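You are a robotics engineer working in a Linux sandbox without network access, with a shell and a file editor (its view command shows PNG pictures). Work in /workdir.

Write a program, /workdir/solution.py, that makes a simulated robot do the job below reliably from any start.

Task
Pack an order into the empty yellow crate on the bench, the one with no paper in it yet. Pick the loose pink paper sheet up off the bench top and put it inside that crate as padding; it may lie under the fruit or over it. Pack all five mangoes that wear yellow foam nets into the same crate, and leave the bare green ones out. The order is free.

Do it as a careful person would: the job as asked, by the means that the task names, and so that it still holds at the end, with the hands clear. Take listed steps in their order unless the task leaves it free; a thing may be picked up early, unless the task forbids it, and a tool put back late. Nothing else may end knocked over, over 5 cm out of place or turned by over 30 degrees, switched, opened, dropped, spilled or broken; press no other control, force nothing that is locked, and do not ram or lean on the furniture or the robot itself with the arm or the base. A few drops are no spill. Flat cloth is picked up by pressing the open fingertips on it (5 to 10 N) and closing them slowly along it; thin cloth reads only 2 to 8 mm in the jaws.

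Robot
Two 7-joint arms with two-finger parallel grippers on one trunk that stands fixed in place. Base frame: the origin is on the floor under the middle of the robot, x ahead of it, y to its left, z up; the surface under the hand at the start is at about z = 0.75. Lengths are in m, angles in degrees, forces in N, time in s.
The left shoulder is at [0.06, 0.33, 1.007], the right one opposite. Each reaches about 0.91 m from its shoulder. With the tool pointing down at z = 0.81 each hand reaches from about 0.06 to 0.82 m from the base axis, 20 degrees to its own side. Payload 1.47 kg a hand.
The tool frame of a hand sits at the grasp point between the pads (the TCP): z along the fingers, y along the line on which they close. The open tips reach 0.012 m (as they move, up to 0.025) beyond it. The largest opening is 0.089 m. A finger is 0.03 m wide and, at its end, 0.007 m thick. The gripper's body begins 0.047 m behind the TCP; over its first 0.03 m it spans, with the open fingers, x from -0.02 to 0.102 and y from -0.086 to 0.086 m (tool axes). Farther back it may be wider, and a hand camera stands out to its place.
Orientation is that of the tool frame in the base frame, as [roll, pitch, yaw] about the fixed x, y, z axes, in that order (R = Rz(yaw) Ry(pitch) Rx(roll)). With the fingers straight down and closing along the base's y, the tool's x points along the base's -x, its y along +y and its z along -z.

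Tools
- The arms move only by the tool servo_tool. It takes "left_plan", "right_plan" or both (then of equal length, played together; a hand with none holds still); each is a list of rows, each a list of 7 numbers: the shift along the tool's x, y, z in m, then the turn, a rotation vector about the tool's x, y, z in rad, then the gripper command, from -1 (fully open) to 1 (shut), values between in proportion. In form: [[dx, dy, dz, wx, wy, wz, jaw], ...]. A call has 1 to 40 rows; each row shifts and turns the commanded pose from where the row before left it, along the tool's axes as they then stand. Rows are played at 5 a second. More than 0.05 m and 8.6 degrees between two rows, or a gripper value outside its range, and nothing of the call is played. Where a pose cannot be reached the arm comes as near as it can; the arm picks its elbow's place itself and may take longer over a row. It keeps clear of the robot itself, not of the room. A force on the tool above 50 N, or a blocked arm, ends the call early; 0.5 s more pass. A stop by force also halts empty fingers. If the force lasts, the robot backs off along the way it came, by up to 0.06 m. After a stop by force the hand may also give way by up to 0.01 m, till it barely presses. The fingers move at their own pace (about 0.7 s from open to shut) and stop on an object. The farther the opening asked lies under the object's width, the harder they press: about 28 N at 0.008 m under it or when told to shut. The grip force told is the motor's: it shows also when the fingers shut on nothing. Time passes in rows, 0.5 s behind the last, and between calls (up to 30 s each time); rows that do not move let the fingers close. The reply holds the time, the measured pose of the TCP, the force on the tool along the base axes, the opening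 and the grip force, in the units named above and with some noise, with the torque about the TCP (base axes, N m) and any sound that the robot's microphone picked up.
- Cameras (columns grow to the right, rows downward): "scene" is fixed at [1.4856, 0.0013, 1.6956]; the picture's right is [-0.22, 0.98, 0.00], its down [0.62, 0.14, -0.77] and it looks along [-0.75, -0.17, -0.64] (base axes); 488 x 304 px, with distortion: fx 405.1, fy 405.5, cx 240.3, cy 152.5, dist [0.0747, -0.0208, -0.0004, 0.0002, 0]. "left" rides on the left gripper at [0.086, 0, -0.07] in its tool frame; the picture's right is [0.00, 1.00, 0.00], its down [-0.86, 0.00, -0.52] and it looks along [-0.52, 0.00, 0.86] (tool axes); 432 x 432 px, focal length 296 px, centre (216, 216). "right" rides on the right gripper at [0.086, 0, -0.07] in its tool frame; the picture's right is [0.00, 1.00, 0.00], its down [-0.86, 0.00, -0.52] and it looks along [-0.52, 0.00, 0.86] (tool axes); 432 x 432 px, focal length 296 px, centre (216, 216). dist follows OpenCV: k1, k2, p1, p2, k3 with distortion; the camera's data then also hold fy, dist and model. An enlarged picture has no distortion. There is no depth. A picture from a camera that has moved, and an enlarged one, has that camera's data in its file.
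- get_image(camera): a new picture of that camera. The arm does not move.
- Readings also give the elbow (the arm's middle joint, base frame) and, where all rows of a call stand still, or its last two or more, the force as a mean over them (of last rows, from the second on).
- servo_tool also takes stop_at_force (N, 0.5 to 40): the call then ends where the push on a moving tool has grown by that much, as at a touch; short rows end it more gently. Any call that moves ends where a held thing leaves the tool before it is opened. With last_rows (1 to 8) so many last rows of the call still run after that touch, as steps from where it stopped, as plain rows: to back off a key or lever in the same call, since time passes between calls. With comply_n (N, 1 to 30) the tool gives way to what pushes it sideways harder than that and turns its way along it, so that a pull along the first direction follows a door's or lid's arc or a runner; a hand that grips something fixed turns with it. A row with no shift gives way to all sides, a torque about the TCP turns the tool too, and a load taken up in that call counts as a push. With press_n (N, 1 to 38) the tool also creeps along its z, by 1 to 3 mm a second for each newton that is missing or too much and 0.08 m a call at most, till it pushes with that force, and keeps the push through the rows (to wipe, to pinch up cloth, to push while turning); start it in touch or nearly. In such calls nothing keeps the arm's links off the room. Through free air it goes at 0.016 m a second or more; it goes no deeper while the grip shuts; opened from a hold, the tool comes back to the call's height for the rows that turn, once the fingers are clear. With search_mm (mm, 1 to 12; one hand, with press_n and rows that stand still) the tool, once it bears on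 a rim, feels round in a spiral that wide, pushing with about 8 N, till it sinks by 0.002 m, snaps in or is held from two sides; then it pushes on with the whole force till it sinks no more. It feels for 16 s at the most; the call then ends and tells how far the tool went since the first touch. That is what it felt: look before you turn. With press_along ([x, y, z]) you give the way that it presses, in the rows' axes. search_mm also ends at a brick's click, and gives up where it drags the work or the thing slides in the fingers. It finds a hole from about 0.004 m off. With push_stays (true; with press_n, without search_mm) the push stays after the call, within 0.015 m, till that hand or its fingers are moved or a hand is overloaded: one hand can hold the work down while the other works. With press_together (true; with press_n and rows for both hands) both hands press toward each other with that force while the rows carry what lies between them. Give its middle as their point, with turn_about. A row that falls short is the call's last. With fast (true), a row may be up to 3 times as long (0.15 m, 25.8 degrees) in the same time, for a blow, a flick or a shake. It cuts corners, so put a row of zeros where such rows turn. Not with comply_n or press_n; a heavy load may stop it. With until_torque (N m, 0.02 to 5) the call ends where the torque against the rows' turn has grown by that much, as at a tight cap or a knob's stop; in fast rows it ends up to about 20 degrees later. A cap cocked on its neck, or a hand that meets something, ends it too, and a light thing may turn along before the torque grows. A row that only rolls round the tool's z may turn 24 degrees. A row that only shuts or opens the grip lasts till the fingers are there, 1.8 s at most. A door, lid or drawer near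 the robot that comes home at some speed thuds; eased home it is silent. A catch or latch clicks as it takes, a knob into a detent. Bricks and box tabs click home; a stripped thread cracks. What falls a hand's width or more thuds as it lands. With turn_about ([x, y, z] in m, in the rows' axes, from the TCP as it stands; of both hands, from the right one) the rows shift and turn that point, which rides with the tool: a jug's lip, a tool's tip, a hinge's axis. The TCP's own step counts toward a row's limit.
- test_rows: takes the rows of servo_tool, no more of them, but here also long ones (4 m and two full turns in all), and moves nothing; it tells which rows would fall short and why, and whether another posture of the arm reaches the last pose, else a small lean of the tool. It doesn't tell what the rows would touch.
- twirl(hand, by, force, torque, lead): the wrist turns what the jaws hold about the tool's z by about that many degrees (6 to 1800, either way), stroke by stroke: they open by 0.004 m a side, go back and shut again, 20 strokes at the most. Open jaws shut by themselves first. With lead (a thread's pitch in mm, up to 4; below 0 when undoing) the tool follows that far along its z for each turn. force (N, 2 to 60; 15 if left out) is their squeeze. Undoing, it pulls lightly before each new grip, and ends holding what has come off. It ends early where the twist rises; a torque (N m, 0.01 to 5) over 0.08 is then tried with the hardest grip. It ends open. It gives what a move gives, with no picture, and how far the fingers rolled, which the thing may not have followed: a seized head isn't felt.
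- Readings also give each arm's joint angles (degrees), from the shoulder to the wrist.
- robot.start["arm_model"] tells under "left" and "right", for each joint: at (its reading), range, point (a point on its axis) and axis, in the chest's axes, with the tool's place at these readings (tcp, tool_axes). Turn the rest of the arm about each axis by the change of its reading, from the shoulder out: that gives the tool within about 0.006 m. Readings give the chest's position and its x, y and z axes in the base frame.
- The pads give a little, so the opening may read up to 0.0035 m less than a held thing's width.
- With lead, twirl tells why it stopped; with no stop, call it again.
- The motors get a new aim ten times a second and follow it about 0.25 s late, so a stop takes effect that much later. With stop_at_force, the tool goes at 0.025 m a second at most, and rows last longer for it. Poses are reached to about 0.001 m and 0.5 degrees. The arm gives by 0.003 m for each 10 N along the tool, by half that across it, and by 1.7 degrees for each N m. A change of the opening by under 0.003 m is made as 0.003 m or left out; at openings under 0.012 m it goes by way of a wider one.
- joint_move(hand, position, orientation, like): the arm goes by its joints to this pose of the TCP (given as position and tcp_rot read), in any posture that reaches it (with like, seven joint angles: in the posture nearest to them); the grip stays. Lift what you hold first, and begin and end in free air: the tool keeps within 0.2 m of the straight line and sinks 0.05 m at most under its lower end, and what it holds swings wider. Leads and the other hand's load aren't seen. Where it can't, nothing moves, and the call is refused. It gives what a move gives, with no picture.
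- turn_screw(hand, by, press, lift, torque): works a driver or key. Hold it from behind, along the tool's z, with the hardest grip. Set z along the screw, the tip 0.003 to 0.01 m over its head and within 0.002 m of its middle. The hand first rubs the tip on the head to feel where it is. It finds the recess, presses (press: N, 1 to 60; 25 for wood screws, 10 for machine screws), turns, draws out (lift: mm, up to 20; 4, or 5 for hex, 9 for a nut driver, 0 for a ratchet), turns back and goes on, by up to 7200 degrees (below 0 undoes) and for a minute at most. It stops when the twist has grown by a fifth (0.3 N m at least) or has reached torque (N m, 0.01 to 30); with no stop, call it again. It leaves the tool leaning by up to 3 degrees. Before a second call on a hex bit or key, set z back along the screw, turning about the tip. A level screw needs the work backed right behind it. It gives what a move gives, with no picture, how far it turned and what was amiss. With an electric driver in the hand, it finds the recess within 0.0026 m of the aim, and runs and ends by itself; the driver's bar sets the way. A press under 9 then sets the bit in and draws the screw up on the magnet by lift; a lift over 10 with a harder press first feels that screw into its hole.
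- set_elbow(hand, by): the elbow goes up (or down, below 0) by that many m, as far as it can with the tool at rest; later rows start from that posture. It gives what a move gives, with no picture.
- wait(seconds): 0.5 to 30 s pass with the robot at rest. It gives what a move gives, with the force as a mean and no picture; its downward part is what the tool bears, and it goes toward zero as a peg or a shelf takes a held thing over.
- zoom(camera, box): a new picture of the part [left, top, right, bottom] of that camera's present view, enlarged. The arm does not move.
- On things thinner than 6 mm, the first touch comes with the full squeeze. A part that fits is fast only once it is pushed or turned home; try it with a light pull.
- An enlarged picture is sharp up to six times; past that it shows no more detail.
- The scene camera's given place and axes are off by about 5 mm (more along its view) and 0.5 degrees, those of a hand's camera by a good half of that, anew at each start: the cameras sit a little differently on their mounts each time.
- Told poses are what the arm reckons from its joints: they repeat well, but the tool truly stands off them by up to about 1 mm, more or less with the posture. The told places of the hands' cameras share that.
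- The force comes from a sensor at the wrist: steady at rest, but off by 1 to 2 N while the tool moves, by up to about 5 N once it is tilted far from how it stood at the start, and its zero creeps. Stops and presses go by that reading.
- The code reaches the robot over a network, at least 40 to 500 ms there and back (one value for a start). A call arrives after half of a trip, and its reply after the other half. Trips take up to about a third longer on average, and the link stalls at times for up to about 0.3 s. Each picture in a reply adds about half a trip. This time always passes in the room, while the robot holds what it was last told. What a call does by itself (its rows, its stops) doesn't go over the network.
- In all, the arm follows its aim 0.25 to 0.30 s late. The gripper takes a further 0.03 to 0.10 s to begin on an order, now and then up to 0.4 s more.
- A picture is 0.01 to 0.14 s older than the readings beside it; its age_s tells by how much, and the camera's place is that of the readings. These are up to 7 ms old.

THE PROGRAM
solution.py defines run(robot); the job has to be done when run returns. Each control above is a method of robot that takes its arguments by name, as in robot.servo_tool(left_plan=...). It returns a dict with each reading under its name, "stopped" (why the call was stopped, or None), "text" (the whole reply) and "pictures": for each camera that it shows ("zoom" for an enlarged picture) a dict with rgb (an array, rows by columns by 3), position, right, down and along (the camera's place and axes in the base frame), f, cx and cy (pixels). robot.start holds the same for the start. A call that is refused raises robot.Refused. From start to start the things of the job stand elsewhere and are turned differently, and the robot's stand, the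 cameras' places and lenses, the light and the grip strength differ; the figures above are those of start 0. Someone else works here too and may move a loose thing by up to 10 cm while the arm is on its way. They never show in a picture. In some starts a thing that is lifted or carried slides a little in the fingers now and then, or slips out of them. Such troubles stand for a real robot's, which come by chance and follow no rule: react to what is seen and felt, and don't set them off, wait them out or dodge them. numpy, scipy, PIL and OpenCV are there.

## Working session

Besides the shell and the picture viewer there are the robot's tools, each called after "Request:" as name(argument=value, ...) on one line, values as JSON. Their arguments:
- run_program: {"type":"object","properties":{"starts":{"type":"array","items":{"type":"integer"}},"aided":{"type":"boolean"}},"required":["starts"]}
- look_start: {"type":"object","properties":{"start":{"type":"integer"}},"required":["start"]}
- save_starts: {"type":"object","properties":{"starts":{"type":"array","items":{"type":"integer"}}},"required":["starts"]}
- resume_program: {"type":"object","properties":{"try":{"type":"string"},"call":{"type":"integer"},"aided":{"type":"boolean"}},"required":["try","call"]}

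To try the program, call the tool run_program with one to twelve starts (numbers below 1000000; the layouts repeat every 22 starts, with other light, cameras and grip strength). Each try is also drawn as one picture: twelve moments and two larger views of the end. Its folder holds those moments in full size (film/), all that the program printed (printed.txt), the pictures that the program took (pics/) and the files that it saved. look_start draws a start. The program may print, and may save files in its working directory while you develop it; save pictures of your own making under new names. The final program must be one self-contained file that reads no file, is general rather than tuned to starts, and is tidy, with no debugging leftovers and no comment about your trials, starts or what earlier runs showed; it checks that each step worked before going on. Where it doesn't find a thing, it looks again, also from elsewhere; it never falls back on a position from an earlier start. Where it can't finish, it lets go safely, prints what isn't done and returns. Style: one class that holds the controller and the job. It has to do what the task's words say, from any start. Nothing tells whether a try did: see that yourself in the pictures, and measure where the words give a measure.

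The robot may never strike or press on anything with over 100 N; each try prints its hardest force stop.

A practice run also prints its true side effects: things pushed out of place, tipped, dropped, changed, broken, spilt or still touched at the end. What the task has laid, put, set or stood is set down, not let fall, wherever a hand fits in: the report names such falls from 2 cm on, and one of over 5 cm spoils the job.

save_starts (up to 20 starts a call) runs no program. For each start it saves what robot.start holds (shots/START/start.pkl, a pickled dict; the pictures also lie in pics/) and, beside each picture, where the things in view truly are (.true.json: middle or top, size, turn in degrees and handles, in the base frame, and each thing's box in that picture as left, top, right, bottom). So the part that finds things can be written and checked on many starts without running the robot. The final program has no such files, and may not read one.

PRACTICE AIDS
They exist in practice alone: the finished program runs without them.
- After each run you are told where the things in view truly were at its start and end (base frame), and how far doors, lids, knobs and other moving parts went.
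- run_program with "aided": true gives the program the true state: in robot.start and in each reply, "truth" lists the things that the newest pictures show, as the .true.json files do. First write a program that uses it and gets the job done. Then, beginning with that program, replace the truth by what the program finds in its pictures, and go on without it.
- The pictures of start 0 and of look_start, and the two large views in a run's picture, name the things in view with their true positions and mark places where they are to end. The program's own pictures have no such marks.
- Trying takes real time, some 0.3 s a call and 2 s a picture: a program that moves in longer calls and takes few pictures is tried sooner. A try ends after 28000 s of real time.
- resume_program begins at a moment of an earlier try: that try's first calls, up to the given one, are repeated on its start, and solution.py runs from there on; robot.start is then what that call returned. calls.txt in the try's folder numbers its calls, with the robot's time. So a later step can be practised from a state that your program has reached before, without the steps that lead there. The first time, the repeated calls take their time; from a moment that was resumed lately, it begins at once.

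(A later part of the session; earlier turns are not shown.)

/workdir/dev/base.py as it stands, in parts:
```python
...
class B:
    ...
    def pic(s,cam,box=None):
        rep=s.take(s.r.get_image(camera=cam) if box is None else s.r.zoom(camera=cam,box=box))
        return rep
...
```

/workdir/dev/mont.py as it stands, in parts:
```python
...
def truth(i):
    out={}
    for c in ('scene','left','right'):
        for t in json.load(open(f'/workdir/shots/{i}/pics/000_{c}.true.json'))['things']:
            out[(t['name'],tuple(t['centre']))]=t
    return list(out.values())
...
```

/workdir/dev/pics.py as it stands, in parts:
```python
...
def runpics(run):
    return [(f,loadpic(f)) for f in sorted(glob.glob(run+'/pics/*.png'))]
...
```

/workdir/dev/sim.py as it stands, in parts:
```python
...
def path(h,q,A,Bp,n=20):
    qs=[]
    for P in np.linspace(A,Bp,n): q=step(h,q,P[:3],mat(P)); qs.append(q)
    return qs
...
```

View /workdir/dev/m.png

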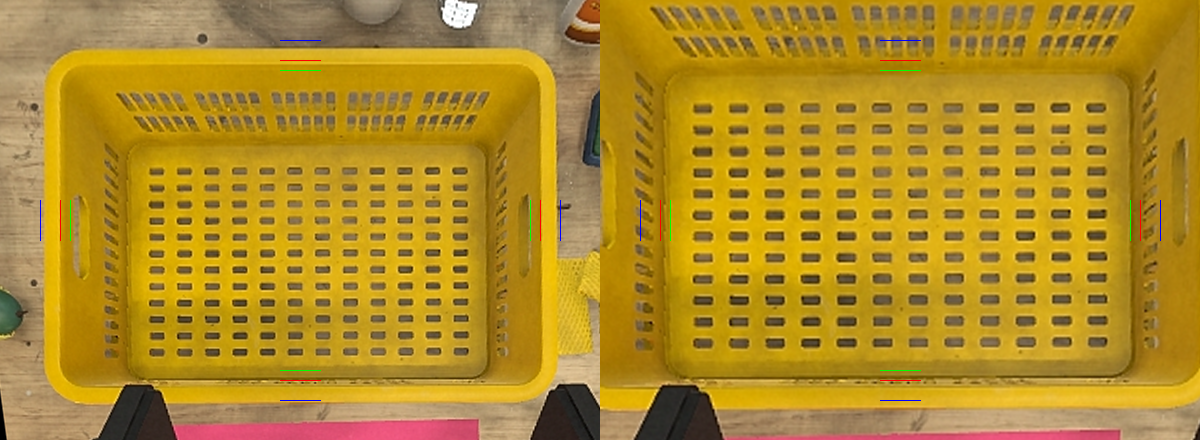

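```bash
cd /workdir; ls; ls dev runs shots; cat dev/base.py; cat dev/kin.py; cat dev/sim.py; cat dev/pics.py; cat dev/mont.py; cat dev/sheet.py
```

```text
dev
pics
runs
shots
solution.py
start0
dev:
base.py
col.py
cr.py
e1.py
g.py
kin.py
m.png
mont.py
pics.py
sheet.py
sim.py
w.py

runs:
002_start1
003_start4
004_start4
005_start4
006_start0
006_start1
006_start10
006_start2
006_start3
006_start4
006_start5
006_start6
006_start7
006_start8
006_start9
007_start10
008_start1
008_start4

shots:
0
1
10
2
3
4
5
6
7
8
9
import numpy as np, cv2, time, pickle
from scipy.spatial.transform import Rotation as Rot
np.set_printoptions(precision=4, suppress=True, linewidth=160)
HANDS=('left','right')
UP=np.array([0,0,1.])
SH={'left':np.array([.06,.33,1.007]),'right':np.array([.06,-.33,1.007])}
def mat(P):
    """P = x,y,z,yaw,leanx,leany (deg): fingers lean toward (leanx,leany)"""
    return Rot.from_rotvec(np.radians([P[5],-P[4],0])).as_matrix()@Rot.from_euler('z',P[3],degrees=True).as_matrix()@np.diag([1.,-1.,-1.])
def PP(p,yaw,lean=(0,0)): return np.array([*p,yaw,*lean],float)
class B:
    def __init__(s,robot):
        s.r=robot; s.last=robot.start; s.jaw={h:(-1. if robot.start[h+'_finger_gap']>0.05 else 1.) for h in HANDS}; s.truth=robot.start.get('truth'); s.n=0
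    def take(s,rep,tag=''):
        if 'left_position' in rep: s.last=rep
        if rep.get('truth'): s.truth=rep['truth']
        return rep
    def show(s,tag,hands=HANDS):
        l=s.last
        print(tag,'t',l['time'],'stop',l['stopped'],[x for x in l['text'].split('\n') if 'reach' in x or 'sound' in x or 'press' in x])
        for h in hands: print('   ',h,s.pose(h),'F',l[h+'_contact_force'],'gap',l[h+'_finger_gap'],l[h+'_grasp_force'],'q',l[h+'_joint angles'],'el',l[h+'_elbow'])
    def pose(s,h):
        p=np.array(s.last[h+'_position']); R=Rot.from_euler('xyz',s.last[h+'_tcp_rot'],degrees=True).as_matrix()
        z=R[:,2]; n=np.hypot(z[0],z[1]); lean=np.degrees(np.arctan2(n,-z[2]))*z[:2]/max(n,1e-9)
        x=mat([0,0,0,0,*lean]).T@R[:,0]; yaw=np.degrees(np.arctan2(-x[1],x[0]))
        d=p-SH[h]; ref=np.degrees(np.arctan2(d[1],d[0]))+s.last[h+'_joint angles'][6]*(1 if h=='left' else -1)
        return PP(p,ref+(yaw-ref+180)%360-180,lean)
    def move(s,step=0.04,turn=7.5,tag='move',opts={},**goals):
        goals={h:(g if isinstance(g,list) else [g]) for h,g in goals.items()}
        cur={h:s.pose(h) for h in goals}; rows={h:[] for h in goals}
        for k in range(len(next(iter(goals.values())))):
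            n=1
            for h in goals:
                d=goals[h][k]-cur[h]; n=max(n,int(np.ceil(np.linalg.norm(d[:3])/step)),int(np.ceil(np.linalg.norm(d[3:])/turn)))
            for h in goals:
                Ps=np.linspace(cur[h],goals[h][k],n+1)
                for a,b in zip(Ps,Ps[1:]):
                    Ra=mat(a); rows[h].append([*(Ra.T@(b-a)[:3]),*Rot.from_matrix(Ra.T@mat(b)).as_rotvec(),s.jaw[h]])
                cur[h]=goals[h][k]
        N=len(next(iter(rows.values())))
        for a in range(0,N,40):
            rep=s.take(s.r.servo_tool(**{h+'_plan':[[float(x) for x in r] for r in rows[h][a:a+40]] for h in rows},**opts))
            if rep['stopped']: break
        s.show(tag,list(goals)); return rep
    def jaws(s,seq,opts={},hands=HANDS,tag='jaws'):
        rep=s.take(s.r.servo_tool(**{h+'_plan':[[0,0,0,0,0,0,float(j)] for j in seq] for h in hands},**opts))
        for h in hands: s.jaw[h]=float(seq[-1])
        s.show(tag,hands); return rep
    def pic(s,cam,box=None):
        rep=s.take(s.r.get_image(camera=cam) if box is None else s.r.zoom(camera=cam,box=box))
        return rep
    def things(s,name):
        return [x for x in s.truth if name in x['name']]
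    def paper(s):
        for x in s.things('paper'): print('PAPER',x['centre'],x['own_corners'],x['top_z'],x['lies_open'])
import sys; sys.path.insert(0,'/workdir/dev')
from base import *
from mont import load
s=load(0); M=s['arm_model']
def fk(h,q):
    m=M[h]; R=np.eye(3); t=np.zeros(3); ax=[];pt=[]
    for i in range(7):
        a=np.array(m['axis'][i]); a/=np.linalg.norm(a); p=np.array(m['point'][i]); ax.append(R@a); pt.append(R@p+t)
        Ri=Rot.from_rotvec(a*np.radians(q[i]-m['at'][i])).as_matrix()
        t=t+R@(p-Ri@p); R=R@Ri
    o=np.array([0,0,1.007])
    return R@np.array(m['tcp'])+t+o, R@np.array(m['tool_axes']).T, np.array(ax), np.array(pt)+o
if __name__=='__main__':
    for h in HANDS:
        p,R,ax,pt=fk(h,[0]*7); print(h,p,'\n',R,'\n',ax,'\n',pt)
    print(fk('left',[52.0, 18.9, -16.2, 129.4, 9.4, 32.2, -61.7])[:2])
    print(fk('right',[44.9, 8.2, -33.2, 146.1, 10.6, 27.2, -87.3])[:2])
    for lean in (0,10,15,20,25,30,35,40):
        l=np.radians(lean)
        print(lean,[round(np.sqrt(.645**2-(z+.247*np.cos(l)-.076*np.sin(l)-1.007)**2)+.076*np.cos(l)+.247*np.sin(l),3) for z in (.78,.8,.9,1.0,1.05,1.1)])
from kin import *
def step(h,q,p,R,w=np.ones(7)):
    q=np.array(q,float)
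    for it in range(6):
        pc,Rc,ax,pt=fk(h,q); e=np.r_[p-pc,Rot.from_matrix(R@Rc.T).as_rotvec()]
        J=np.vstack([np.cross(ax,pc-pt).T,ax.T])
        q+=np.degrees(w*(J.T@np.linalg.solve((J*w)@J.T+1e-5*np.eye(6),e)))
    return q
def path(h,q,A,Bp,n=20):
    qs=[]
    for P in np.linspace(A,Bp,n): q=step(h,q,P[:3],mat(P)); qs.append(q)
    return qs
def out(q,L=.11,r=.05):
    _,_,ax,pt=fk('left',q); a=ax[3]; return pt[3][1]+L*abs(a[1])+r*np.sqrt(1-a[1]**2)
if __name__=='__main__':
    q=[-17.4, -13.2, 30.2, 98.6, 6.7, 92.6, 12.5]; A=PP([.45,.2,1.15],0)
    for P in (PP([.37,.19,.97],0),PP([.37,.19,.87],0),PP([.75,0,.98],0,(25,-5)),PP([.45,.2,1.15],0)):
        q=path('left',q,A,P)[-1]; A=P; print(q.round(1))
    print(path('left',[33.1,-7.1,-4.5,106.1,-0.6,80.9,28.7],PP([.45,.12,1.08],0),PP([.3245,.2853,1.018],-21.9))[-1].round(1))
    for q in ([31.0,-44.0,-15.7,143.6,-10.9,79.9,-0.4],[26.9,-43.7,-13.4,145.7,-9.5,78.4,-3.2],[17.7,-53.2,-20.5,167.1,-18.1,65.3,-16.1],[14.6,-56.6,-21.7,175.1,-20.4,61.5,-16.6],[28.0,-33.0,-21.8,156.8,-14.2,55.5,-11.3],[13.8,-25.0,-3.0,140.6,-1.5,64.6,11.6],[14.3,-26.4,-2.9,120.3,-1.2,85.6,11.7],[44.1,-10.1,-6.7,88.2,-1.2,101.8,-142.7]):
        _,_,ax,pt=fk('left',q); print(pt[3],ax[3],round(out(q),3))
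import json,glob,cv2,numpy as np
def loadpic(f):
    d=json.load(open(f[:-4]+'.json')); p={k:(np.array(v) if isinstance(v,list) else v) for k,v in d.items()}
    p['rgb']=cv2.imread(f)[:,:,::-1].copy(); return p
def runpics(run):
    return [(f,loadpic(f)) for f in sorted(glob.glob(run+'/pics/*.png'))]
def proj(p,X):
    d=np.asarray(X,float)-p['position']; z=d@p['along']; x=d@p['right']/z; y=d@p['down']/z
    if 'dist' in p:
        k1,k2,p1,p2,k3=p['dist']; r=x*x+y*y; g=1+k1*r+k2*r*r+k3*r**3
        x,y=x*g+2*p1*x*y+p2*(r+2*x*x),y*g+p1*(r+2*y*y)+2*p2*x*y
    return np.stack([p['cx']+p['f']*x,p['cy']+p.get('fy',p['f'])*y],-1)
import pickle,sys,json,numpy as np,cv2
def load(i): return pickle.load(open(f'/workdir/shots/{i}/start.pkl','rb'))
def truth(i):
    out={}
    for c in ('scene','left','right'):
        for t in json.load(open(f'/workdir/shots/{i}/pics/000_{c}.true.json'))['things']:
            out[(t['name'],tuple(t['centre']))]=t
    return list(out.values())
if __name__=='__main__':
    ids=[int(a) for a in sys.argv[1:]]
    ims=[]
    for i in ids:
        s=load(i); im=s['pictures']['scene']['rgb'][:,:,::-1].copy()
        im=cv2.resize(im,None,fx=1.3,fy=1.3,interpolation=cv2.INTER_CUBIC)
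        cv2.putText(im,str(i),(5,25),0,0.9,(255,255,255),2); ims.append(im)
        p=s['pictures']['scene']
        print(i,'cam',p['position'],p['along'],p['f'],p['rgb'].shape,s['left_position'],s['right_position'],s['chest position'])
        for t in truth(i): print('   ',t['name'],t['centre'],t.get('size'),t.get('yaw'),t.get('corners',''))
    while len(ims)%3: ims.append(ims[0]*0)
    cv2.imwrite('/workdir/dev/m.png',np.vstack([np.hstack(ims[k:k+3]) for k in range(0,len(ims),3)]))
import sys,cv2,numpy as np
# usage: sheet.py cols height files...
cols=int(sys.argv[1]); H=int(sys.argv[2]); ims=[]
for f in sys.argv[3:]:
    im=cv2.imread(f); im=cv2.resize(im,None,fx=H/im.shape[0],fy=H/im.shape[0],interpolation=cv2.INTER_AREA if H<im.shape[0] else cv2.INTER_CUBIC)
    cv2.putText(im,f.split('/')[-1][:-4],(4,16),0,0.5,(255,255,255),1,cv2.LINE_AA); ims.append(im)
rows=[np.hstack(ims[k:k+cols]) for k in range(0,len(ims),cols)]
W=max(r.shape[1] for r in rows)
cv2.imwrite('/workdir/dev/m.png',np.vstack([np.pad(r,((0,0),(0,W-r.shape[1]),(0,0))) for r in rows]))
```

```bash
cd /workdir; cat dev/e1.py; ls runs/006_start0 runs/006_start0/pics; cat runs/006_start0/pics/*.json | head -80
```

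```text
def run(robot):
    s=B(robot); t0=time.time(); seen=set()
    ms=sorted(s.things('sleeved mango'),key=lambda m:m['centre'][1])
    key=round(s.things('paper')[0]['centre'][0]+s.things('paper')[0]['centre'][1],2)
    want={.34:(6,9),.29:(12,15)}[key]
    h='right'
    for m,F in zip(ms[:2],want):
        c=np.array(m['centre']); yaw=(m['yaw']+90)%180-90
        s.move(right=PP(c+UP*.2,yaw)); s.move(right=PP(c+UP*.002,yaw),step=.02)
        g=.078; out=[]
        def ask(g):
            s.jaw[h]=1-2*g/.089
            s.take(robot.servo_tool(right_plan=[[0,0,0,0,0,0,s.jaw[h]]]*2)); l=s.last
            out.append((round(g,4),l[h+'_finger_gap'],l[h+'_grasp_force'],l[h+'_contact_force'][2]))
            for x in l['text'].split('\n'):
                if x.split(':')[0] not in seen: seen.add(x.split(':')[0]); print('NEW',x)
            return l[h+'_grasp_force']
        while g>.05:
            f=ask(g)
            if f>1.5: break
            g-=.0031
        for k in range(3):
            if abs(f-F)<1: break
            g-=(F-f)/3500
            ask(g+.006); f=ask(g)
        print('want',F,m['size'],out)
        s.move(right=PP(c+UP*.04,yaw),step=.01); s.move(right=PP(c+[0,.03,.04],yaw+30)); s.move(right=PP(c+[0,0,.02],yaw)); s.pic(h); print([(x['centre'],x['tilt']) for x in s.things('sleeved') if np.linalg.norm(x['centre']-c)<.06],c)
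        s.move(right=PP(c-UP*.01,yaw),step=.005,opts=dict(stop_at_force=4))
        s.jaws([-1],hands=[h]); s.move(right=PP(c+UP*.2,yaw))
    # posture tests
    for like in ([10,-10,20,100,0,90,20],[-10,-10,40,100,0,90,20]):
        s.take(robot.joint_move(hand='left',position=[.45,.2,1.15],orientation=[180,0,0],like=like)); s.show('jm',['left'])
    for P in (PP([.37,.19,.97],0),PP([.37,.19,.87],0),PP([.75,0,.98],0,(25,-5)),PP([.45,.2,1.15],0)): s.move(left=P)
    print('.'*1500)
runs/006_start0:
calls.txt
film
film.png
pics
printed.txt
solution.py

runs/006_start0/pics:
000_left.json
000_left.png
000_right.json
000_right.png
000_scene.json
000_scene.png
003_left.json
003_left.png
004_right.json
004_right.png
005_scene.json
005_scene.png
007_right.json
007_right.png
008_left.json
008_left.png
012_right.json
012_right.png
013_left.json
013_left.png
{"position": [0.2947, 0.0923, 1.1885], "right": [0.0012, 1.0, -0.0007], "down": [0.8557, -0.0006, 0.5174], "along": [0.5174, -0.0012, -0.8557], "f": 296.4, "cx": 216.0, "cy": 216.0, "age_s": 0.099}{"position": [0.2473, -0.2035, 1.222], "right": [-0.0029, 1.0, -0.0023], "down": [0.8559, 0.0037, 0.5171], "along": [0.5171, -0.0005, -0.8559], "f": 296.4, "cx": 216.0, "cy": 216.0, "age_s": 0.074}{"position": [1.4856, 0.0013, 1.6956], "right": [-0.2163, 0.9763, 0.0], "down": [0.6225, 0.1379, -0.7704], "along": [-0.7522, -0.1667, -0.6375], "f": 405.1, "cx": 240.3, "cy": 152.5, "fy": 405.5, "dist": [0.0747, -0.0208, -0.0004, 0.0002, 0], "model": "radial", "age_s": 0.089}{"position": [0.5374, 0.2208, 1.3533], "right": [0.0004, -1.0, 0.0003], "down": [-1.0, -0.0004, 0.0032], "along": [-0.0032, -0.0003, -1.0], "f": 296.4, "cx": 216.0, "cy": 216.0, "age_s": 0.078}{"position": [0.5174, -0.5502, 1.3544], "right": [-0.004, -1.0, -0.0003], "down":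 [-1.0, 0.004, 0.0015], "along": [-0.0015, 0.0003, -1.0], "f": 296.4, "cx": 216.0, "cy": 216.0, "age_s": 0.09}{"position": [1.4856, 0.0013, 1.6956], "right": [-0.2163, 0.9763, 0.0], "down": [0.6225, 0.1379, -0.7704], "along": [-0.7522, -0.1667, -0.6375], "f": 405.1, "cx": 240.3, "cy": 152.5, "fy": 405.5, "dist": [0.0747, -0.0208, -0.0004, 0.0002, 0], "model": "radial", "age_s": 0.076}{"position": [0.6349, -0.1385, 1.3777], "right": [0.0028, -1.0, 0.0031], "down": [-0.9819, -0.0034, -0.1895], "along": [0.1895, -0.0024, -0.9819], "f": 296.4, "cx": 216.0, "cy": 216.0, "age_s": 0.076}{"position": [0.473, 0.2211, 1.3337], "right": [0.0019, -1.0, 0.0062], "down": [-0.9338, 0.0005, 0.3579], "along": [-0.3579, -0.0065, -0.9338], "f": 296.4, "cx": 216.0, "cy": 216.0, "age_s": 0.105}{"position": [0.623, -0.5474, 1.0406], "right": [-0.4707, -0.8823, -0.0007], "down": [-0.7559, 0.4028, 0.5161], "along": [-0.4551, 0.2435, -0.8565], "f": 296.4, "cx": 216.0, "cy": 216.0, "age_s": 0.086}{"position": [0.5285, 0.1929, 1.0398], "right": [-0.0157, -0.9999, -0.0001], "down": [-0.8579, 0.0134, 0.5136], "along": [-0.5135, 0.0082, -0.858], "f": 296.4, "cx": 216.0, "cy": 216.0, "age_s": 0.105}
```

```bash
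cd /workdir; python3 dev/sheet.py 4 400 runs/006_start9/pics/003_left.png runs/006_start9/pics/004_right.png runs/006_start9/pics/007_right.png runs/006_start9/pics/008_left.png runs/006_start9/pics/005_scene.png runs/006_start9/pics/012_right.png runs/006_start9/pics/013_left.png; python3 - <<'E'
import sys; sys.path.insert(0,'dev')
from mont import *
for i in range(11):
    print(i)
    for t in truth(i):
        if t['centre'][1]>-1.0 and ('mango' in t['name'] or 'crate' in t['name'] or 'paper' in t['name']): print('  ',t['name'][:14],t['centre'],t.get('size'),t.get('yaw'))
E
cat runs/006_start9/printed.txt | head -30
```

```text
0
   pink paper she [0.44, -0.1, 0.751] None None
   crate marked M [0.8, -0.1, 0.825] [0.52, 0.36, 0.15] -90.0
   sleeved mango [0.337, 0.346, 0.782] [0.146, 0.073, 0.068] -163.0
   sleeved mango [0.442, 0.193, 0.781] [0.158, 0.069, 0.064] -1.0
   sleeved mango [0.594, 0.277, 0.782] [0.143, 0.071, 0.066] -92.0
   sleeved mango [0.548, -0.507, 0.782] [0.153, 0.072, 0.067] -28.0
   sleeved mango [0.58, -0.74, 0.779] [0.158, 0.066, 0.062] 154.0
1
   pink paper she [0.44, -0.15, 0.751] None None
   crate marked M [0.8, -0.15, 0.825] [0.52, 0.36, 0.15] -90.0
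   sleeved mango [0.397, 0.268, 0.782] [0.146, 0.073, 0.068] 0.0
   sleeved mango [0.389, 0.172, 0.781] [0.158, 0.069, 0.064] 7.0
   sleeved mango [0.766, 0.217, 0.782] [0.143, 0.071, 0.066] -5.0
   sleeved mango [0.288, -0.545, 0.782] [0.153, 0.072, 0.067] -75.0
   sleeved mango [0.54, -0.569, 0.779] [0.158, 0.066, 0.062] 164.0
2
   pink paper she [0.44, -0.15, 0.751] None None
   crate marked M [0.8, -0.15, 0.825] [0.52, 0.36, 0.15] -90.0
   sleeved mango [0.465, 0.31, 0.782] [0.146, 0.073, 0.068] 0.0
   sleeved mango [0.412, 0.162, 0.781] [0.158, 0.069, 0.064] 175.0
   sleeved mango [0.814, 0.258, 0.782] [0.143, 0.071, 0.066] 8.0
   sleeved mango [0.353, -0.477, 0.782] [0.153, 0.072, 0.067] -165.0
   sleeved mango [0.46, -0.634, 0.779] [0.158, 0.066, 0.062] -83.0
3
   pink paper she [0.39, -0.1, 0.751] None None
   crate marked M [0.75, -0.1, 0.825] [0.52, 0.36, 0.15] -90.0
   sleeved mango [0.396, 0.334, 0.782] [0.146, 0.073, 0.068] 68.0
   sleeved mango [0.374, 0.187, 0.781] [0.158, 0.069, 0.064] -5.0
   sleeved mango [0.794, 0.323, 0.782] [0.143, 0.071, 0.066] -161.0
   sleeved mango [0.448, -0.449, 0.782] [0.153, 0.072, 0.067] -24.0
   sleeved mango [0.283, -0.645, 0.779] [0.158, 0.066, 0.062] -1.0
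4
   pink paper she [0.44, -0.1, 0.751] None None
   crate marked M [0.8, -0.1, 0.825] [0.52, 0.36, 0.15] -90.0
   sleeved mango [0.383, 0.332, 0.782] [0.146, 0.073, 0.068] 52.0
   sleeved mango [0.387, 0.197, 0.781] [0.158, 0.069, 0.064] 172.0
   sleeved mango [0.732, 0.329, 0.782] [0.143, 0.071, 0.066] -89.0
   sleeved mango [0.524, -0.431, 0.782] [0.153, 0.072, 0.067] 179.0
   sleeved mango [0.344, -0.668, 0.779] [0.158, 0.066, 0.062] 118.0
5
   pink paper she [0.39, -0.1, 0.751] None None
   crate marked M [0.793, -0.123, 0.825] [0.52, 0.36, 0.15] -89.0
   sleeved mango [0.336, 0.338, 0.782] [0.146, 0.073, 0.068] -146.0
   sleeved mango [0.368, 0.198, 0.781] [0.158, 0.069, 0.064] 0.0
   sleeved mango [0.671, 0.247, 0.782] [0.143, 0.071, 0.066] 96.0
   sleeved mango [0.426, -0.534, 0.782] [0.153, 0.072, 0.067] -87.0
   sleeved mango [0.399, -0.747, 0.779] [0.158, 0.066, 0.062] -102.0
6
   pink paper she [0.39, -0.1, 0.751] None None
   crate marked M [0.755, -0.086, 0.825] [0.52, 0.36, 0.15] -92.0
   sleeved mango [0.327, 0.345, 0.782] [0.146, 0.073, 0.068] -98.0
   sleeved mango [0.481, 0.325, 0.781] [0.158, 0.069, 0.064] -65.0
   sleeved mango [0.792, 0.298, 0.782] [0.143, 0.071, 0.066] -127.0
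   sleeved mango [0.29, -0.479, 0.782] [0.153, 0.072, 0.067] 176.0
   sleeved mango [0.356, -0.604, 0.779] [0.158, 0.066, 0.062] 18.0
7
   pink paper she [0.39, -0.05, 0.751] None None
   crate marked M [0.75, -0.05, 0.825] [0.52, 0.36, 0.15] -90.0
   sleeved mango [0.322, 0.369, 0.782] [0.146, 0.073, 0.068] -25.0
   sleeved mango [0.365, 0.222, 0.781] [0.158, 0.069, 0.064] 5.0
   sleeved mango [0.597, 0.337, 0.782] [0.143, 0.071, 0.066] 127.0
   sleeved mango [0.563, -0.439, 0.782] [0.153, 0.072, 0.067] 90.0
   sleeved mango [0.369, -0.483, 0.779] [0.158, 0.066, 0.062] -103.0
8
   pink paper she [0.44, -0.15, 0.751] None None
   crate marked M [0.8, -0.15, 0.825] [0.52, 0.36, 0.15] -90.0
   sleeved mango [0.64, 0.317, 0.782] [0.146, 0.073, 0.068] 1.0
   sleeved mango [0.418, 0.148, 0.781] [0.158, 0.069, 0.064] 0.0
   sleeved mango [0.813, 0.217, 0.782] [0.143, 0.071, 0.066] 14.0
   sleeved mango [0.311, -0.446, 0.782] [0.153, 0.072, 0.067] 166.0
   sleeved mango [0.491, -0.626, 0.779] [0.158, 0.066, 0.062] 143.0
9
   pink paper she [0.39, -0.15, 0.751] None None
   crate marked M [0.777, -0.116, 0.825] [0.52, 0.36, 0.15] -91.0
   sleeved mango [0.385, 0.297, 0.782] [0.146, 0.073, 0.068] -177.0
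   sleeved mango [0.463, 0.175, 0.781] [0.158, 0.069, 0.064] 4.0
   sleeved mango [0.655, 0.221, 0.782] [0.143, 0.071, 0.066] -171.0
   sleeved mango [0.431, -0.481, 0.782] [0.153, 0.072, 0.067] 42.0
   sleeved mango [0.256, -0.605, 0.779] [0.158, 0.066, 0.062] -51.0
10
   pink paper she [0.39, -0.1, 0.751] None None
   crate marked M [0.801, -0.106, 0.825] [0.52, 0.36, 0.15] 85.0
   sleeved mango [0.284, 0.341, 0.782] [0.146, 0.073, 0.068] -29.0
   sleeved mango [0.327, 0.199, 0.781] [0.158, 0.069, 0.064] 164.0
   sleeved mango [0.523, 0.3, 0.782] [0.143, 0.071, 0.066] -93.0
   sleeved mango [0.583, -0.498, 0.782] [0.153, 0.072, 0.067] 93.0
   sleeved mango [0.279, -0.68, 0.779] [0.158, 0.066, 0.062] 30.0
move t 5.4 stop None []
    left [ 0.5004  0.22    1.2502  0.     30.9    -0.    ] F [1.4, -0.6, -1.1] gap 0.0888 0.0 q [5.5, -22.5, 9.3, 103.8, -4.4, 68.5, 15.6] el [-0.005, 0.3279, 1.2981]
    right [ 0.4798 -0.5497  1.2497 -0.2451 30.7005  0.0492] F [0.4, 1.0, 0.5] gap 0.0888 0.1 q [19.9, -23.3, -40.3, 97.7, -4.1, 71.4, -21.3] el [-0.003, -0.389, 1.2921]
[{'name': 'pink paper sheet', 'centre': [0.39, -0.15, 0.751], 'corners': [[0.544, -0.372, 0.75], [0.536, 0.077, 0.75], [0.236, 0.072, 0.75], [0.244, -0.378, 0.75]], 'top_z': 0.754, 'own_corners': [[0.236, 0.072, 0.75], [0.244, -0.378, 0.75], [0.544, -0.372, 0.75], [0.536, 0.077, 0.75]], 'lies_open': 1.0}, {'name': 'crate marked MEDIUM', 'centre': [0.777, -0.116, 0.825], 'size': [0.52, 0.36, 0.15], 'yaw': -91.0, 'tilt': 0, 'foot_top_z': [0.75, 0.9], 'handles': [[0.782, 0.135, 0.889], [0.772, -0.367, 0.889]]}, {'name': 'sleeved mango', 'centre': [0.385, 0.297, 0.782], 'size': [0.146, 0.073, 0.068], 'yaw': -177.0, 'tilt': 4, 'foot_top_z': [0.743, 0.822]}, {'name': 'sleeved mango', 'centre': [0.463, 0.175, 0.781], 'size':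 [0.158, 0.069, 0.064], 'yaw': 4.0, 'tilt': 4, 'foot_top_z': [0.743, 0.818]}, {'name': 'sleeved mango', 'centre': [0.655, 0.221, 0.782], 'size': [0.143, 0.071, 0.066], 'yaw': -171.0, 'tilt': 4, 'foot_top_z': [0.743, 0.82]}, {'name': 'sleeved mango', 'centre': [0.431, -0.481, 0.782], 'size': [0.153, 0.072, 0.067], 'yaw': 42.0, 'tilt': 4, 'foot_top_z': [0.743, 0.821]}, {'name': 'sleeved mango', 'centre': [0.256, -0.605, 0.779], 'size': [0.158, 0.066, 0.062], 'yaw': -51.0, 'tilt': 4, 'foot_top_z': [0.743, 0.815]}]
move t 10.4 stop None []
    left [ 0.3996  0.2198  1.2493 -0.0827  9.9003  0.1837] F [0.7, -0.1, -0.3] gap 0.0888 0.0 q [6.8, -21.9, 9.1, 93.2, 0.6, 98.9, 15.6] el [-0.0021, 0.329, 1.298]
    right [ 0.6195 -0.1405  1.2707 -0.2224 42.4004 -0.0025] F [0.5, 1.6, 1.0] gap 0.0888 0.0 q [23.8, -2.1, 0.1, 87.2, -19.2, 56.5, 29.2] el [0.0981, -0.313, 1.3021]
move t 16.6 stop None []
    left [ 0.4632  0.1749  1.1004  4.0993  0.4133 -0.1709] F [0.2, -0.2, -0.1] gap 0.0888 0.0 q [7.2, -9.3, 12.5, 104.9, 2.0, 83.8, 23.4] el [0.0622, 0.3179, 1.3041]
    right [   0.4326   -0.4817    1.1014 -137.6997    0.1952   -0.3632] F [-0.1, 0.3, 0.0] gap 0.0888 0.0 q [-3.2, -15.4, -15.8, 110.2, -4.5, 84.3, 119.6] el [0.03, -0.343, 1.303]
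move t 18.2 stop None []
    left [ 0.4628  0.1747  0.9703  4.1001 -0.0926 -0.1069] F [-0.1, 0.7, 0.1] gap 0.0888 0.2 q [7.5, -7.4, 12.9, 124.3, 2.0, 62.9, 23.5] el [0.0718, 0.3169, 1.304]
    right [   0.4301   -0.481     0.9698 -138.2008   -0.4236    0.0237] F [0.3, -0.3, 0.3] gap 0.0888 0.0 q [-4.6, -13.5, -16.3, 130.0, -4.3, 63.5, 119.6] el [0.039, -0.3431, 1.304]
[{'name': 'pink paper sheet', 'centre': [0.39, -0.15, 0.751], 'corners': [[0.544, -0.372, 0.75], [0.536, 0.077, 0.75], [0.236, 0.072, 0.75], [0.244, -0.378, 0.75]], 'top_z': 0.754, 'own_corners': [[0.236, 0.072, 0.75], [0.244, -0.378, 0.75], [0.544, -0.372, 0.75], [0.536, 0.077, 0.75]], 'lies_open': 1.0}, {'name': 'crate marked MEDIUM', 'centre': [0.777, -0.116, 0.825], 'size': [0.52, 0.36, 0.15], 'yaw': -91.0, 'tilt': 0, 'foot_top_z': [0.75, 0.9], 'handles': [[0.782, 0.135, 0.889], [0.772, -0.367, 0.889]]}, {'name': 'sleeved mango', 'centre': [0.385, 0.297, 0.782], 'size': [0.146, 0.073, 0.068], 'yaw': -177.0, 'tilt': 4, 'foot_top_z': [0.743, 0.822]}, {'name': 'sleeved mango', 'centre': [0.463, 0.175, 0.781], 'size': [0.158, 0.069, 0.064], 'yaw': 4.0, 'tilt': 4, 'foot_top_z': [0.743, 0.818]}, {'name': 'sleeved mango', 'centre': [0.655, 0.221, 0.782], 'size': [0.143, 0.071, 0.066], 'yaw': -171.0, 'tilt': 4, 'foot_top_z': [0.743, 0.82]}, {'name': 'sleeved mango', 'centre': [0.431, -0.481, 0.782], 'size': [0.153, 0.072, 0.067], 'yaw': 42.0, 'tilt': 4, 'foot_top_z': [0.743, 0.821]}, {'name': 'sleeved mango', 'centre': [0.256, -0.605, 0.779], 'size': [0.158, 0.066, 0.062], 'yaw': -51.0, 'tilt': 4, 'foot_top_z': [0.743, 0.815]}, {'name': 'foam sleeve', 'centre': [0.69, -0.484, 0.758], 'corners': [[0.754, -0.509, 0.757], [0.75, -0.451, 0.76], [0.626, -0.46, 0.759], [0.63, -0.518, 0.76]], 'top_z': 0.767, 'own_corners':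 [[0.626, -0.46, 0.759], [0.63, -0.518, 0.76], [0.754, -0.509, 0.757], [0.75, -0.451, 0.76]], 'lies_open': 1.0}, {'name': 'foam sleeve', 'centre': [0.71, -0.56, 0.77], 'corners': [[0.761, -0.514, 0.766], [0.708, -0.492, 0.771], [0.66, -0.606, 0.773], [0.713, -0.628, 0.775]], 'top_z': 0.78, 'own_corners': [[0.66, -0.606, 0.773], [0.713, -0.628, 0.775], [0.761, -0.514, 0.766], [0.708, -0.492, 0.771]], 'lies_open': 1.0}, {'name': 'foam sleeve', 'centre': [0.715, -0.561, 0.757], 'corners': [[0.779, -0.535, 0.757], [0.654, -0.529, 0.76], [0.651, -0.587, 0.756], [0.776, -0.593, 0.76]], 'top_z': 0.769, 'own_corners': [[0.654, -0.529, 0.76], [0.651, -0.587, 0.756], [0.776, -0.593, 0.76], [0.779, -0.535, 0.757]], 'lies_open': 1.0}, {'name': 'foam sleeve', 'centre': [0.695, -0.637, 0.758], 'corners': [[0.761, -0.618, 0.759], [0.638, -0.598, 0.757], [0.629, -0.655, 0.761], [0.752, -0.676, 0.758]], 'top_z': 0.768, 'own_corners': [[0.638, -0.598, 0.757], [0.629, -0.655, 0.761], [0.752, -0.676, 0.758], [0.761, -0.618, 0.759]], 'lies_open': 1.0}, {'name': 'foam sleeve', 'centre': [0.725, -0.709, 0.757], 'corners': [[0.789, -0.684, 0.758], [0.665, -0.676, 0.76], [0.66, -0.734, 0.755], [0.785, -0.741, 0.76]], 'top_z': 0.769, 'own_corners': [[0.665, -0.676, 0.76], [0.66, -0.734, 0.755], [0.785, -0.741, 0.76], [0.789, -0.684, 0.758]], 'lies_open': 1.0}]
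```

View /workdir/dev/m.png

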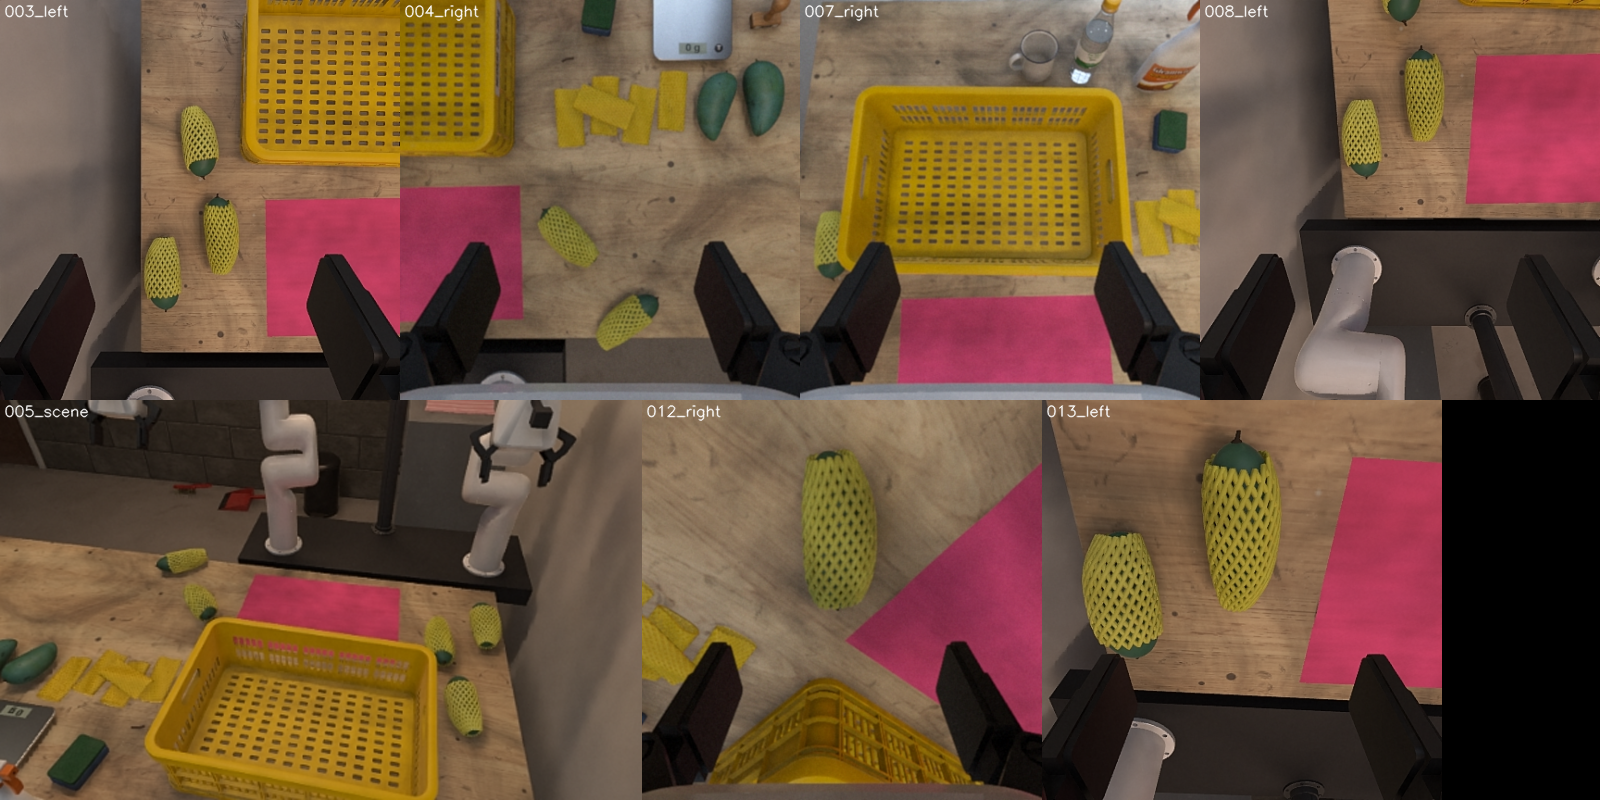

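```bash
mkdir -p /workdir/dev/p && cd /workdir && cat > dev/see.py <<'E'
import sys; sys.path.insert(0,'/workdir/dev')
import cv2, numpy as np
from types import SimpleNamespace as Thing
from scipy import ndimage, optimize
BENCH=.75; RIM=.90; CELL=.0025
GX,GY=np.meshgrid(np.arange(.1,1.2,CELL),np.arange(-1.,.6,CELL),indexing='ij')
ORIGIN=np.array([.1,-1.])
CRATE_OUT=np.array([.176,.256])
class S:
    def __init__(s): s.cast={}
    def hues(s,rgb):
        r,g,b=np.moveaxis(rgb.astype(np.float32)+1,-1,0)
        return 2*(r-g)/(r+g), b/g
    def calibrate(s,cam,pic):
        rgb=cv2.GaussianBlur(pic['rgb'],(0,0),1.5); red,blue=s.hues(rgb)
        y=(blue<.3)&(red>.1)&(red<.5)&(rgb[...,1]>50)
        if y.sum()>1500:
            y&=blue<=np.median(blue[y])
            s.cast[cam]=np.median(red[y])-.28
    def plan(s,cam,pic,z):
        d=np.stack([GX,GY,np.full_like(GX,z)],-1)-pic['position']
        depth=np.maximum(d@pic['along'],1e-3)
        x,y=np.clip(d@pic['right']/depth,-1.5,1.5),np.clip(d@pic['down']/depth,-1.5,1.5)
        k1,k2=pic.get('dist',(0,0))[:2]
        r2=x*x+y*y; g=1+k1*r2+k2*r2*r2
        col=(pic['cx']+pic['f']*x*g).astype(np.float32); row=(pic['cy']+pic.get('fy',pic['f'])*y*g).astype(np.float32)
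        rgb=pic['rgb']; shown=np.ones(rgb.shape[:2],np.float32)
        if cam!='scene':
            dark=cv2.blur(rgb,(3,3)).max(-1)<55
            dark[:230]=False; dark[:,125:300]=False; dark[378:]=True
            shown[cv2.dilate(dark.astype(np.uint8),np.ones((7,7)))>0]=0
        px=CELL*pic['f']/(pic['position'][2]-z)
        rgb=cv2.GaussianBlur(rgb.astype(np.float32),(0,0),max(.5*px,.5))
        flat=cv2.GaussianBlur(cv2.remap(rgb,col,row,cv2.INTER_LINEAR,borderMode=cv2.BORDER_REPLICATE),(0,0),1.)
        seen=cv2.remap(shown,col,row,cv2.INTER_NEAREST)>0
        red,blue=s.hues(flat); red-=s.cast.get(cam,0)
        return Thing(eye=np.array(pic['position']),seen=seen,flat=flat,red=red,blue=blue,
            net=seen&(red<.15)&(blue<.58), green=seen&(red<-.1)&(blue>=.58)&(blue<1.1),
            yellow=seen&(blue<.42)&(red>.165)&(red<.6), pink=seen&(red>.65)&(blue>1.0))
def show(v,name):
    im=v.flat[:,:,::-1].clip(0,255).astype(np.uint8).copy(); lab=np.zeros_like(im)+90; lab[~v.seen]=0
    lab[v.yellow]=(0,160,255); lab[v.net]=(120,255,255); lab[v.green]=(0,160,0); lab[v.pink]=(180,60,255)
    im[~v.seen]=0
    return np.vstack([im[::-1,::-1],lab[::-1,::-1]])
if __name__=='__main__':
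    from pics import *
    ims=[]
    for i in map(int,sys.argv[1:]):
        P={f.split('/')[-1][:-4]:p for f,p in runpics(f'/workdir/runs/006_start{i}')}
        s=S(); s.calibrate('left',P['003_left']); s.calibrate('right',P['004_right']); a=s.cast['right']; s.calibrate('right',P['007_right']); s.calibrate('scene',P['005_scene'])
        print(i,s.cast,a)
        ims.append(np.hstack([show(s.plan(k[4:],P[k],.783),k) for k in ('003_left','004_right','007_right','005_scene')]))
    im=np.vstack(ims); cv2.imwrite('/workdir/dev/m.png',cv2.resize(im,None,fx=.7,fy=.7,interpolation=cv2.INTER_AREA))
E
python3 dev/see.py 0 1 2 3 4 5 6 7 8 9 10; python3 dev/see.py 9 2
```

```text
0 {'left': np.float32(0.011262149), 'right': np.float32(0.014339626), 'scene': np.float32(-0.00058823824)} -0.014177203
1 {'left': np.float32(-0.03280899), 'right': np.float32(0.072941184), 'scene': np.float32(-0.025762707)} 0.02872482
2 {'left': np.float32(-0.029152542), 'right': np.float32(0.0592857), 'scene': np.float32(-0.026478887)} 0.024347812
3 {'left': np.float32(-0.0089377165), 'right': np.float32(-0.019130439), 'scene': np.float32(-0.012793511)} -0.044705883
4 {'left': np.float32(-0.047441855), 'right': np.float32(-0.027368426), 'scene': np.float32(-0.04136364)} -0.048194066
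5 {'left': np.float32(0.051210195), 'right': np.float32(0.034814805), 'scene': np.float32(-0.0051908493)} -0.00043010712
6 {'left': np.float32(-0.0818018), 'right': np.float32(0.0057142973), 'scene': np.float32(0.0057142973)} -0.02358973
7 {'left': np.float32(0.016296297), 'right': np.float32(0.043076932), 'scene': np.float32(0.008209616)} 0.029623419
8 {'left': np.float32(0.048947364), 'right': np.float32(0.06545454), 'scene': np.float32(0.06817815)} 0.024347812
9 {'left': np.float32(0.009473681), 'right': np.float32(-0.007626474), 'scene': np.float32(0.03417623)} -0.040000007
10 {'left': np.float32(-0.008571416), 'right': np.float32(0.008135587), 'scene': np.float32(-0.07401994)} -0.01977694
9 {'left': np.float32(0.009473681), 'right': np.float32(-0.007626474), 'scene': np.float32(0.03417623)} -0.040000007
2 {'left': np.float32(-0.029152542), 'right': np.float32(0.0592857), 'scene': np.float32(-0.026478887)} 0.024347812
```

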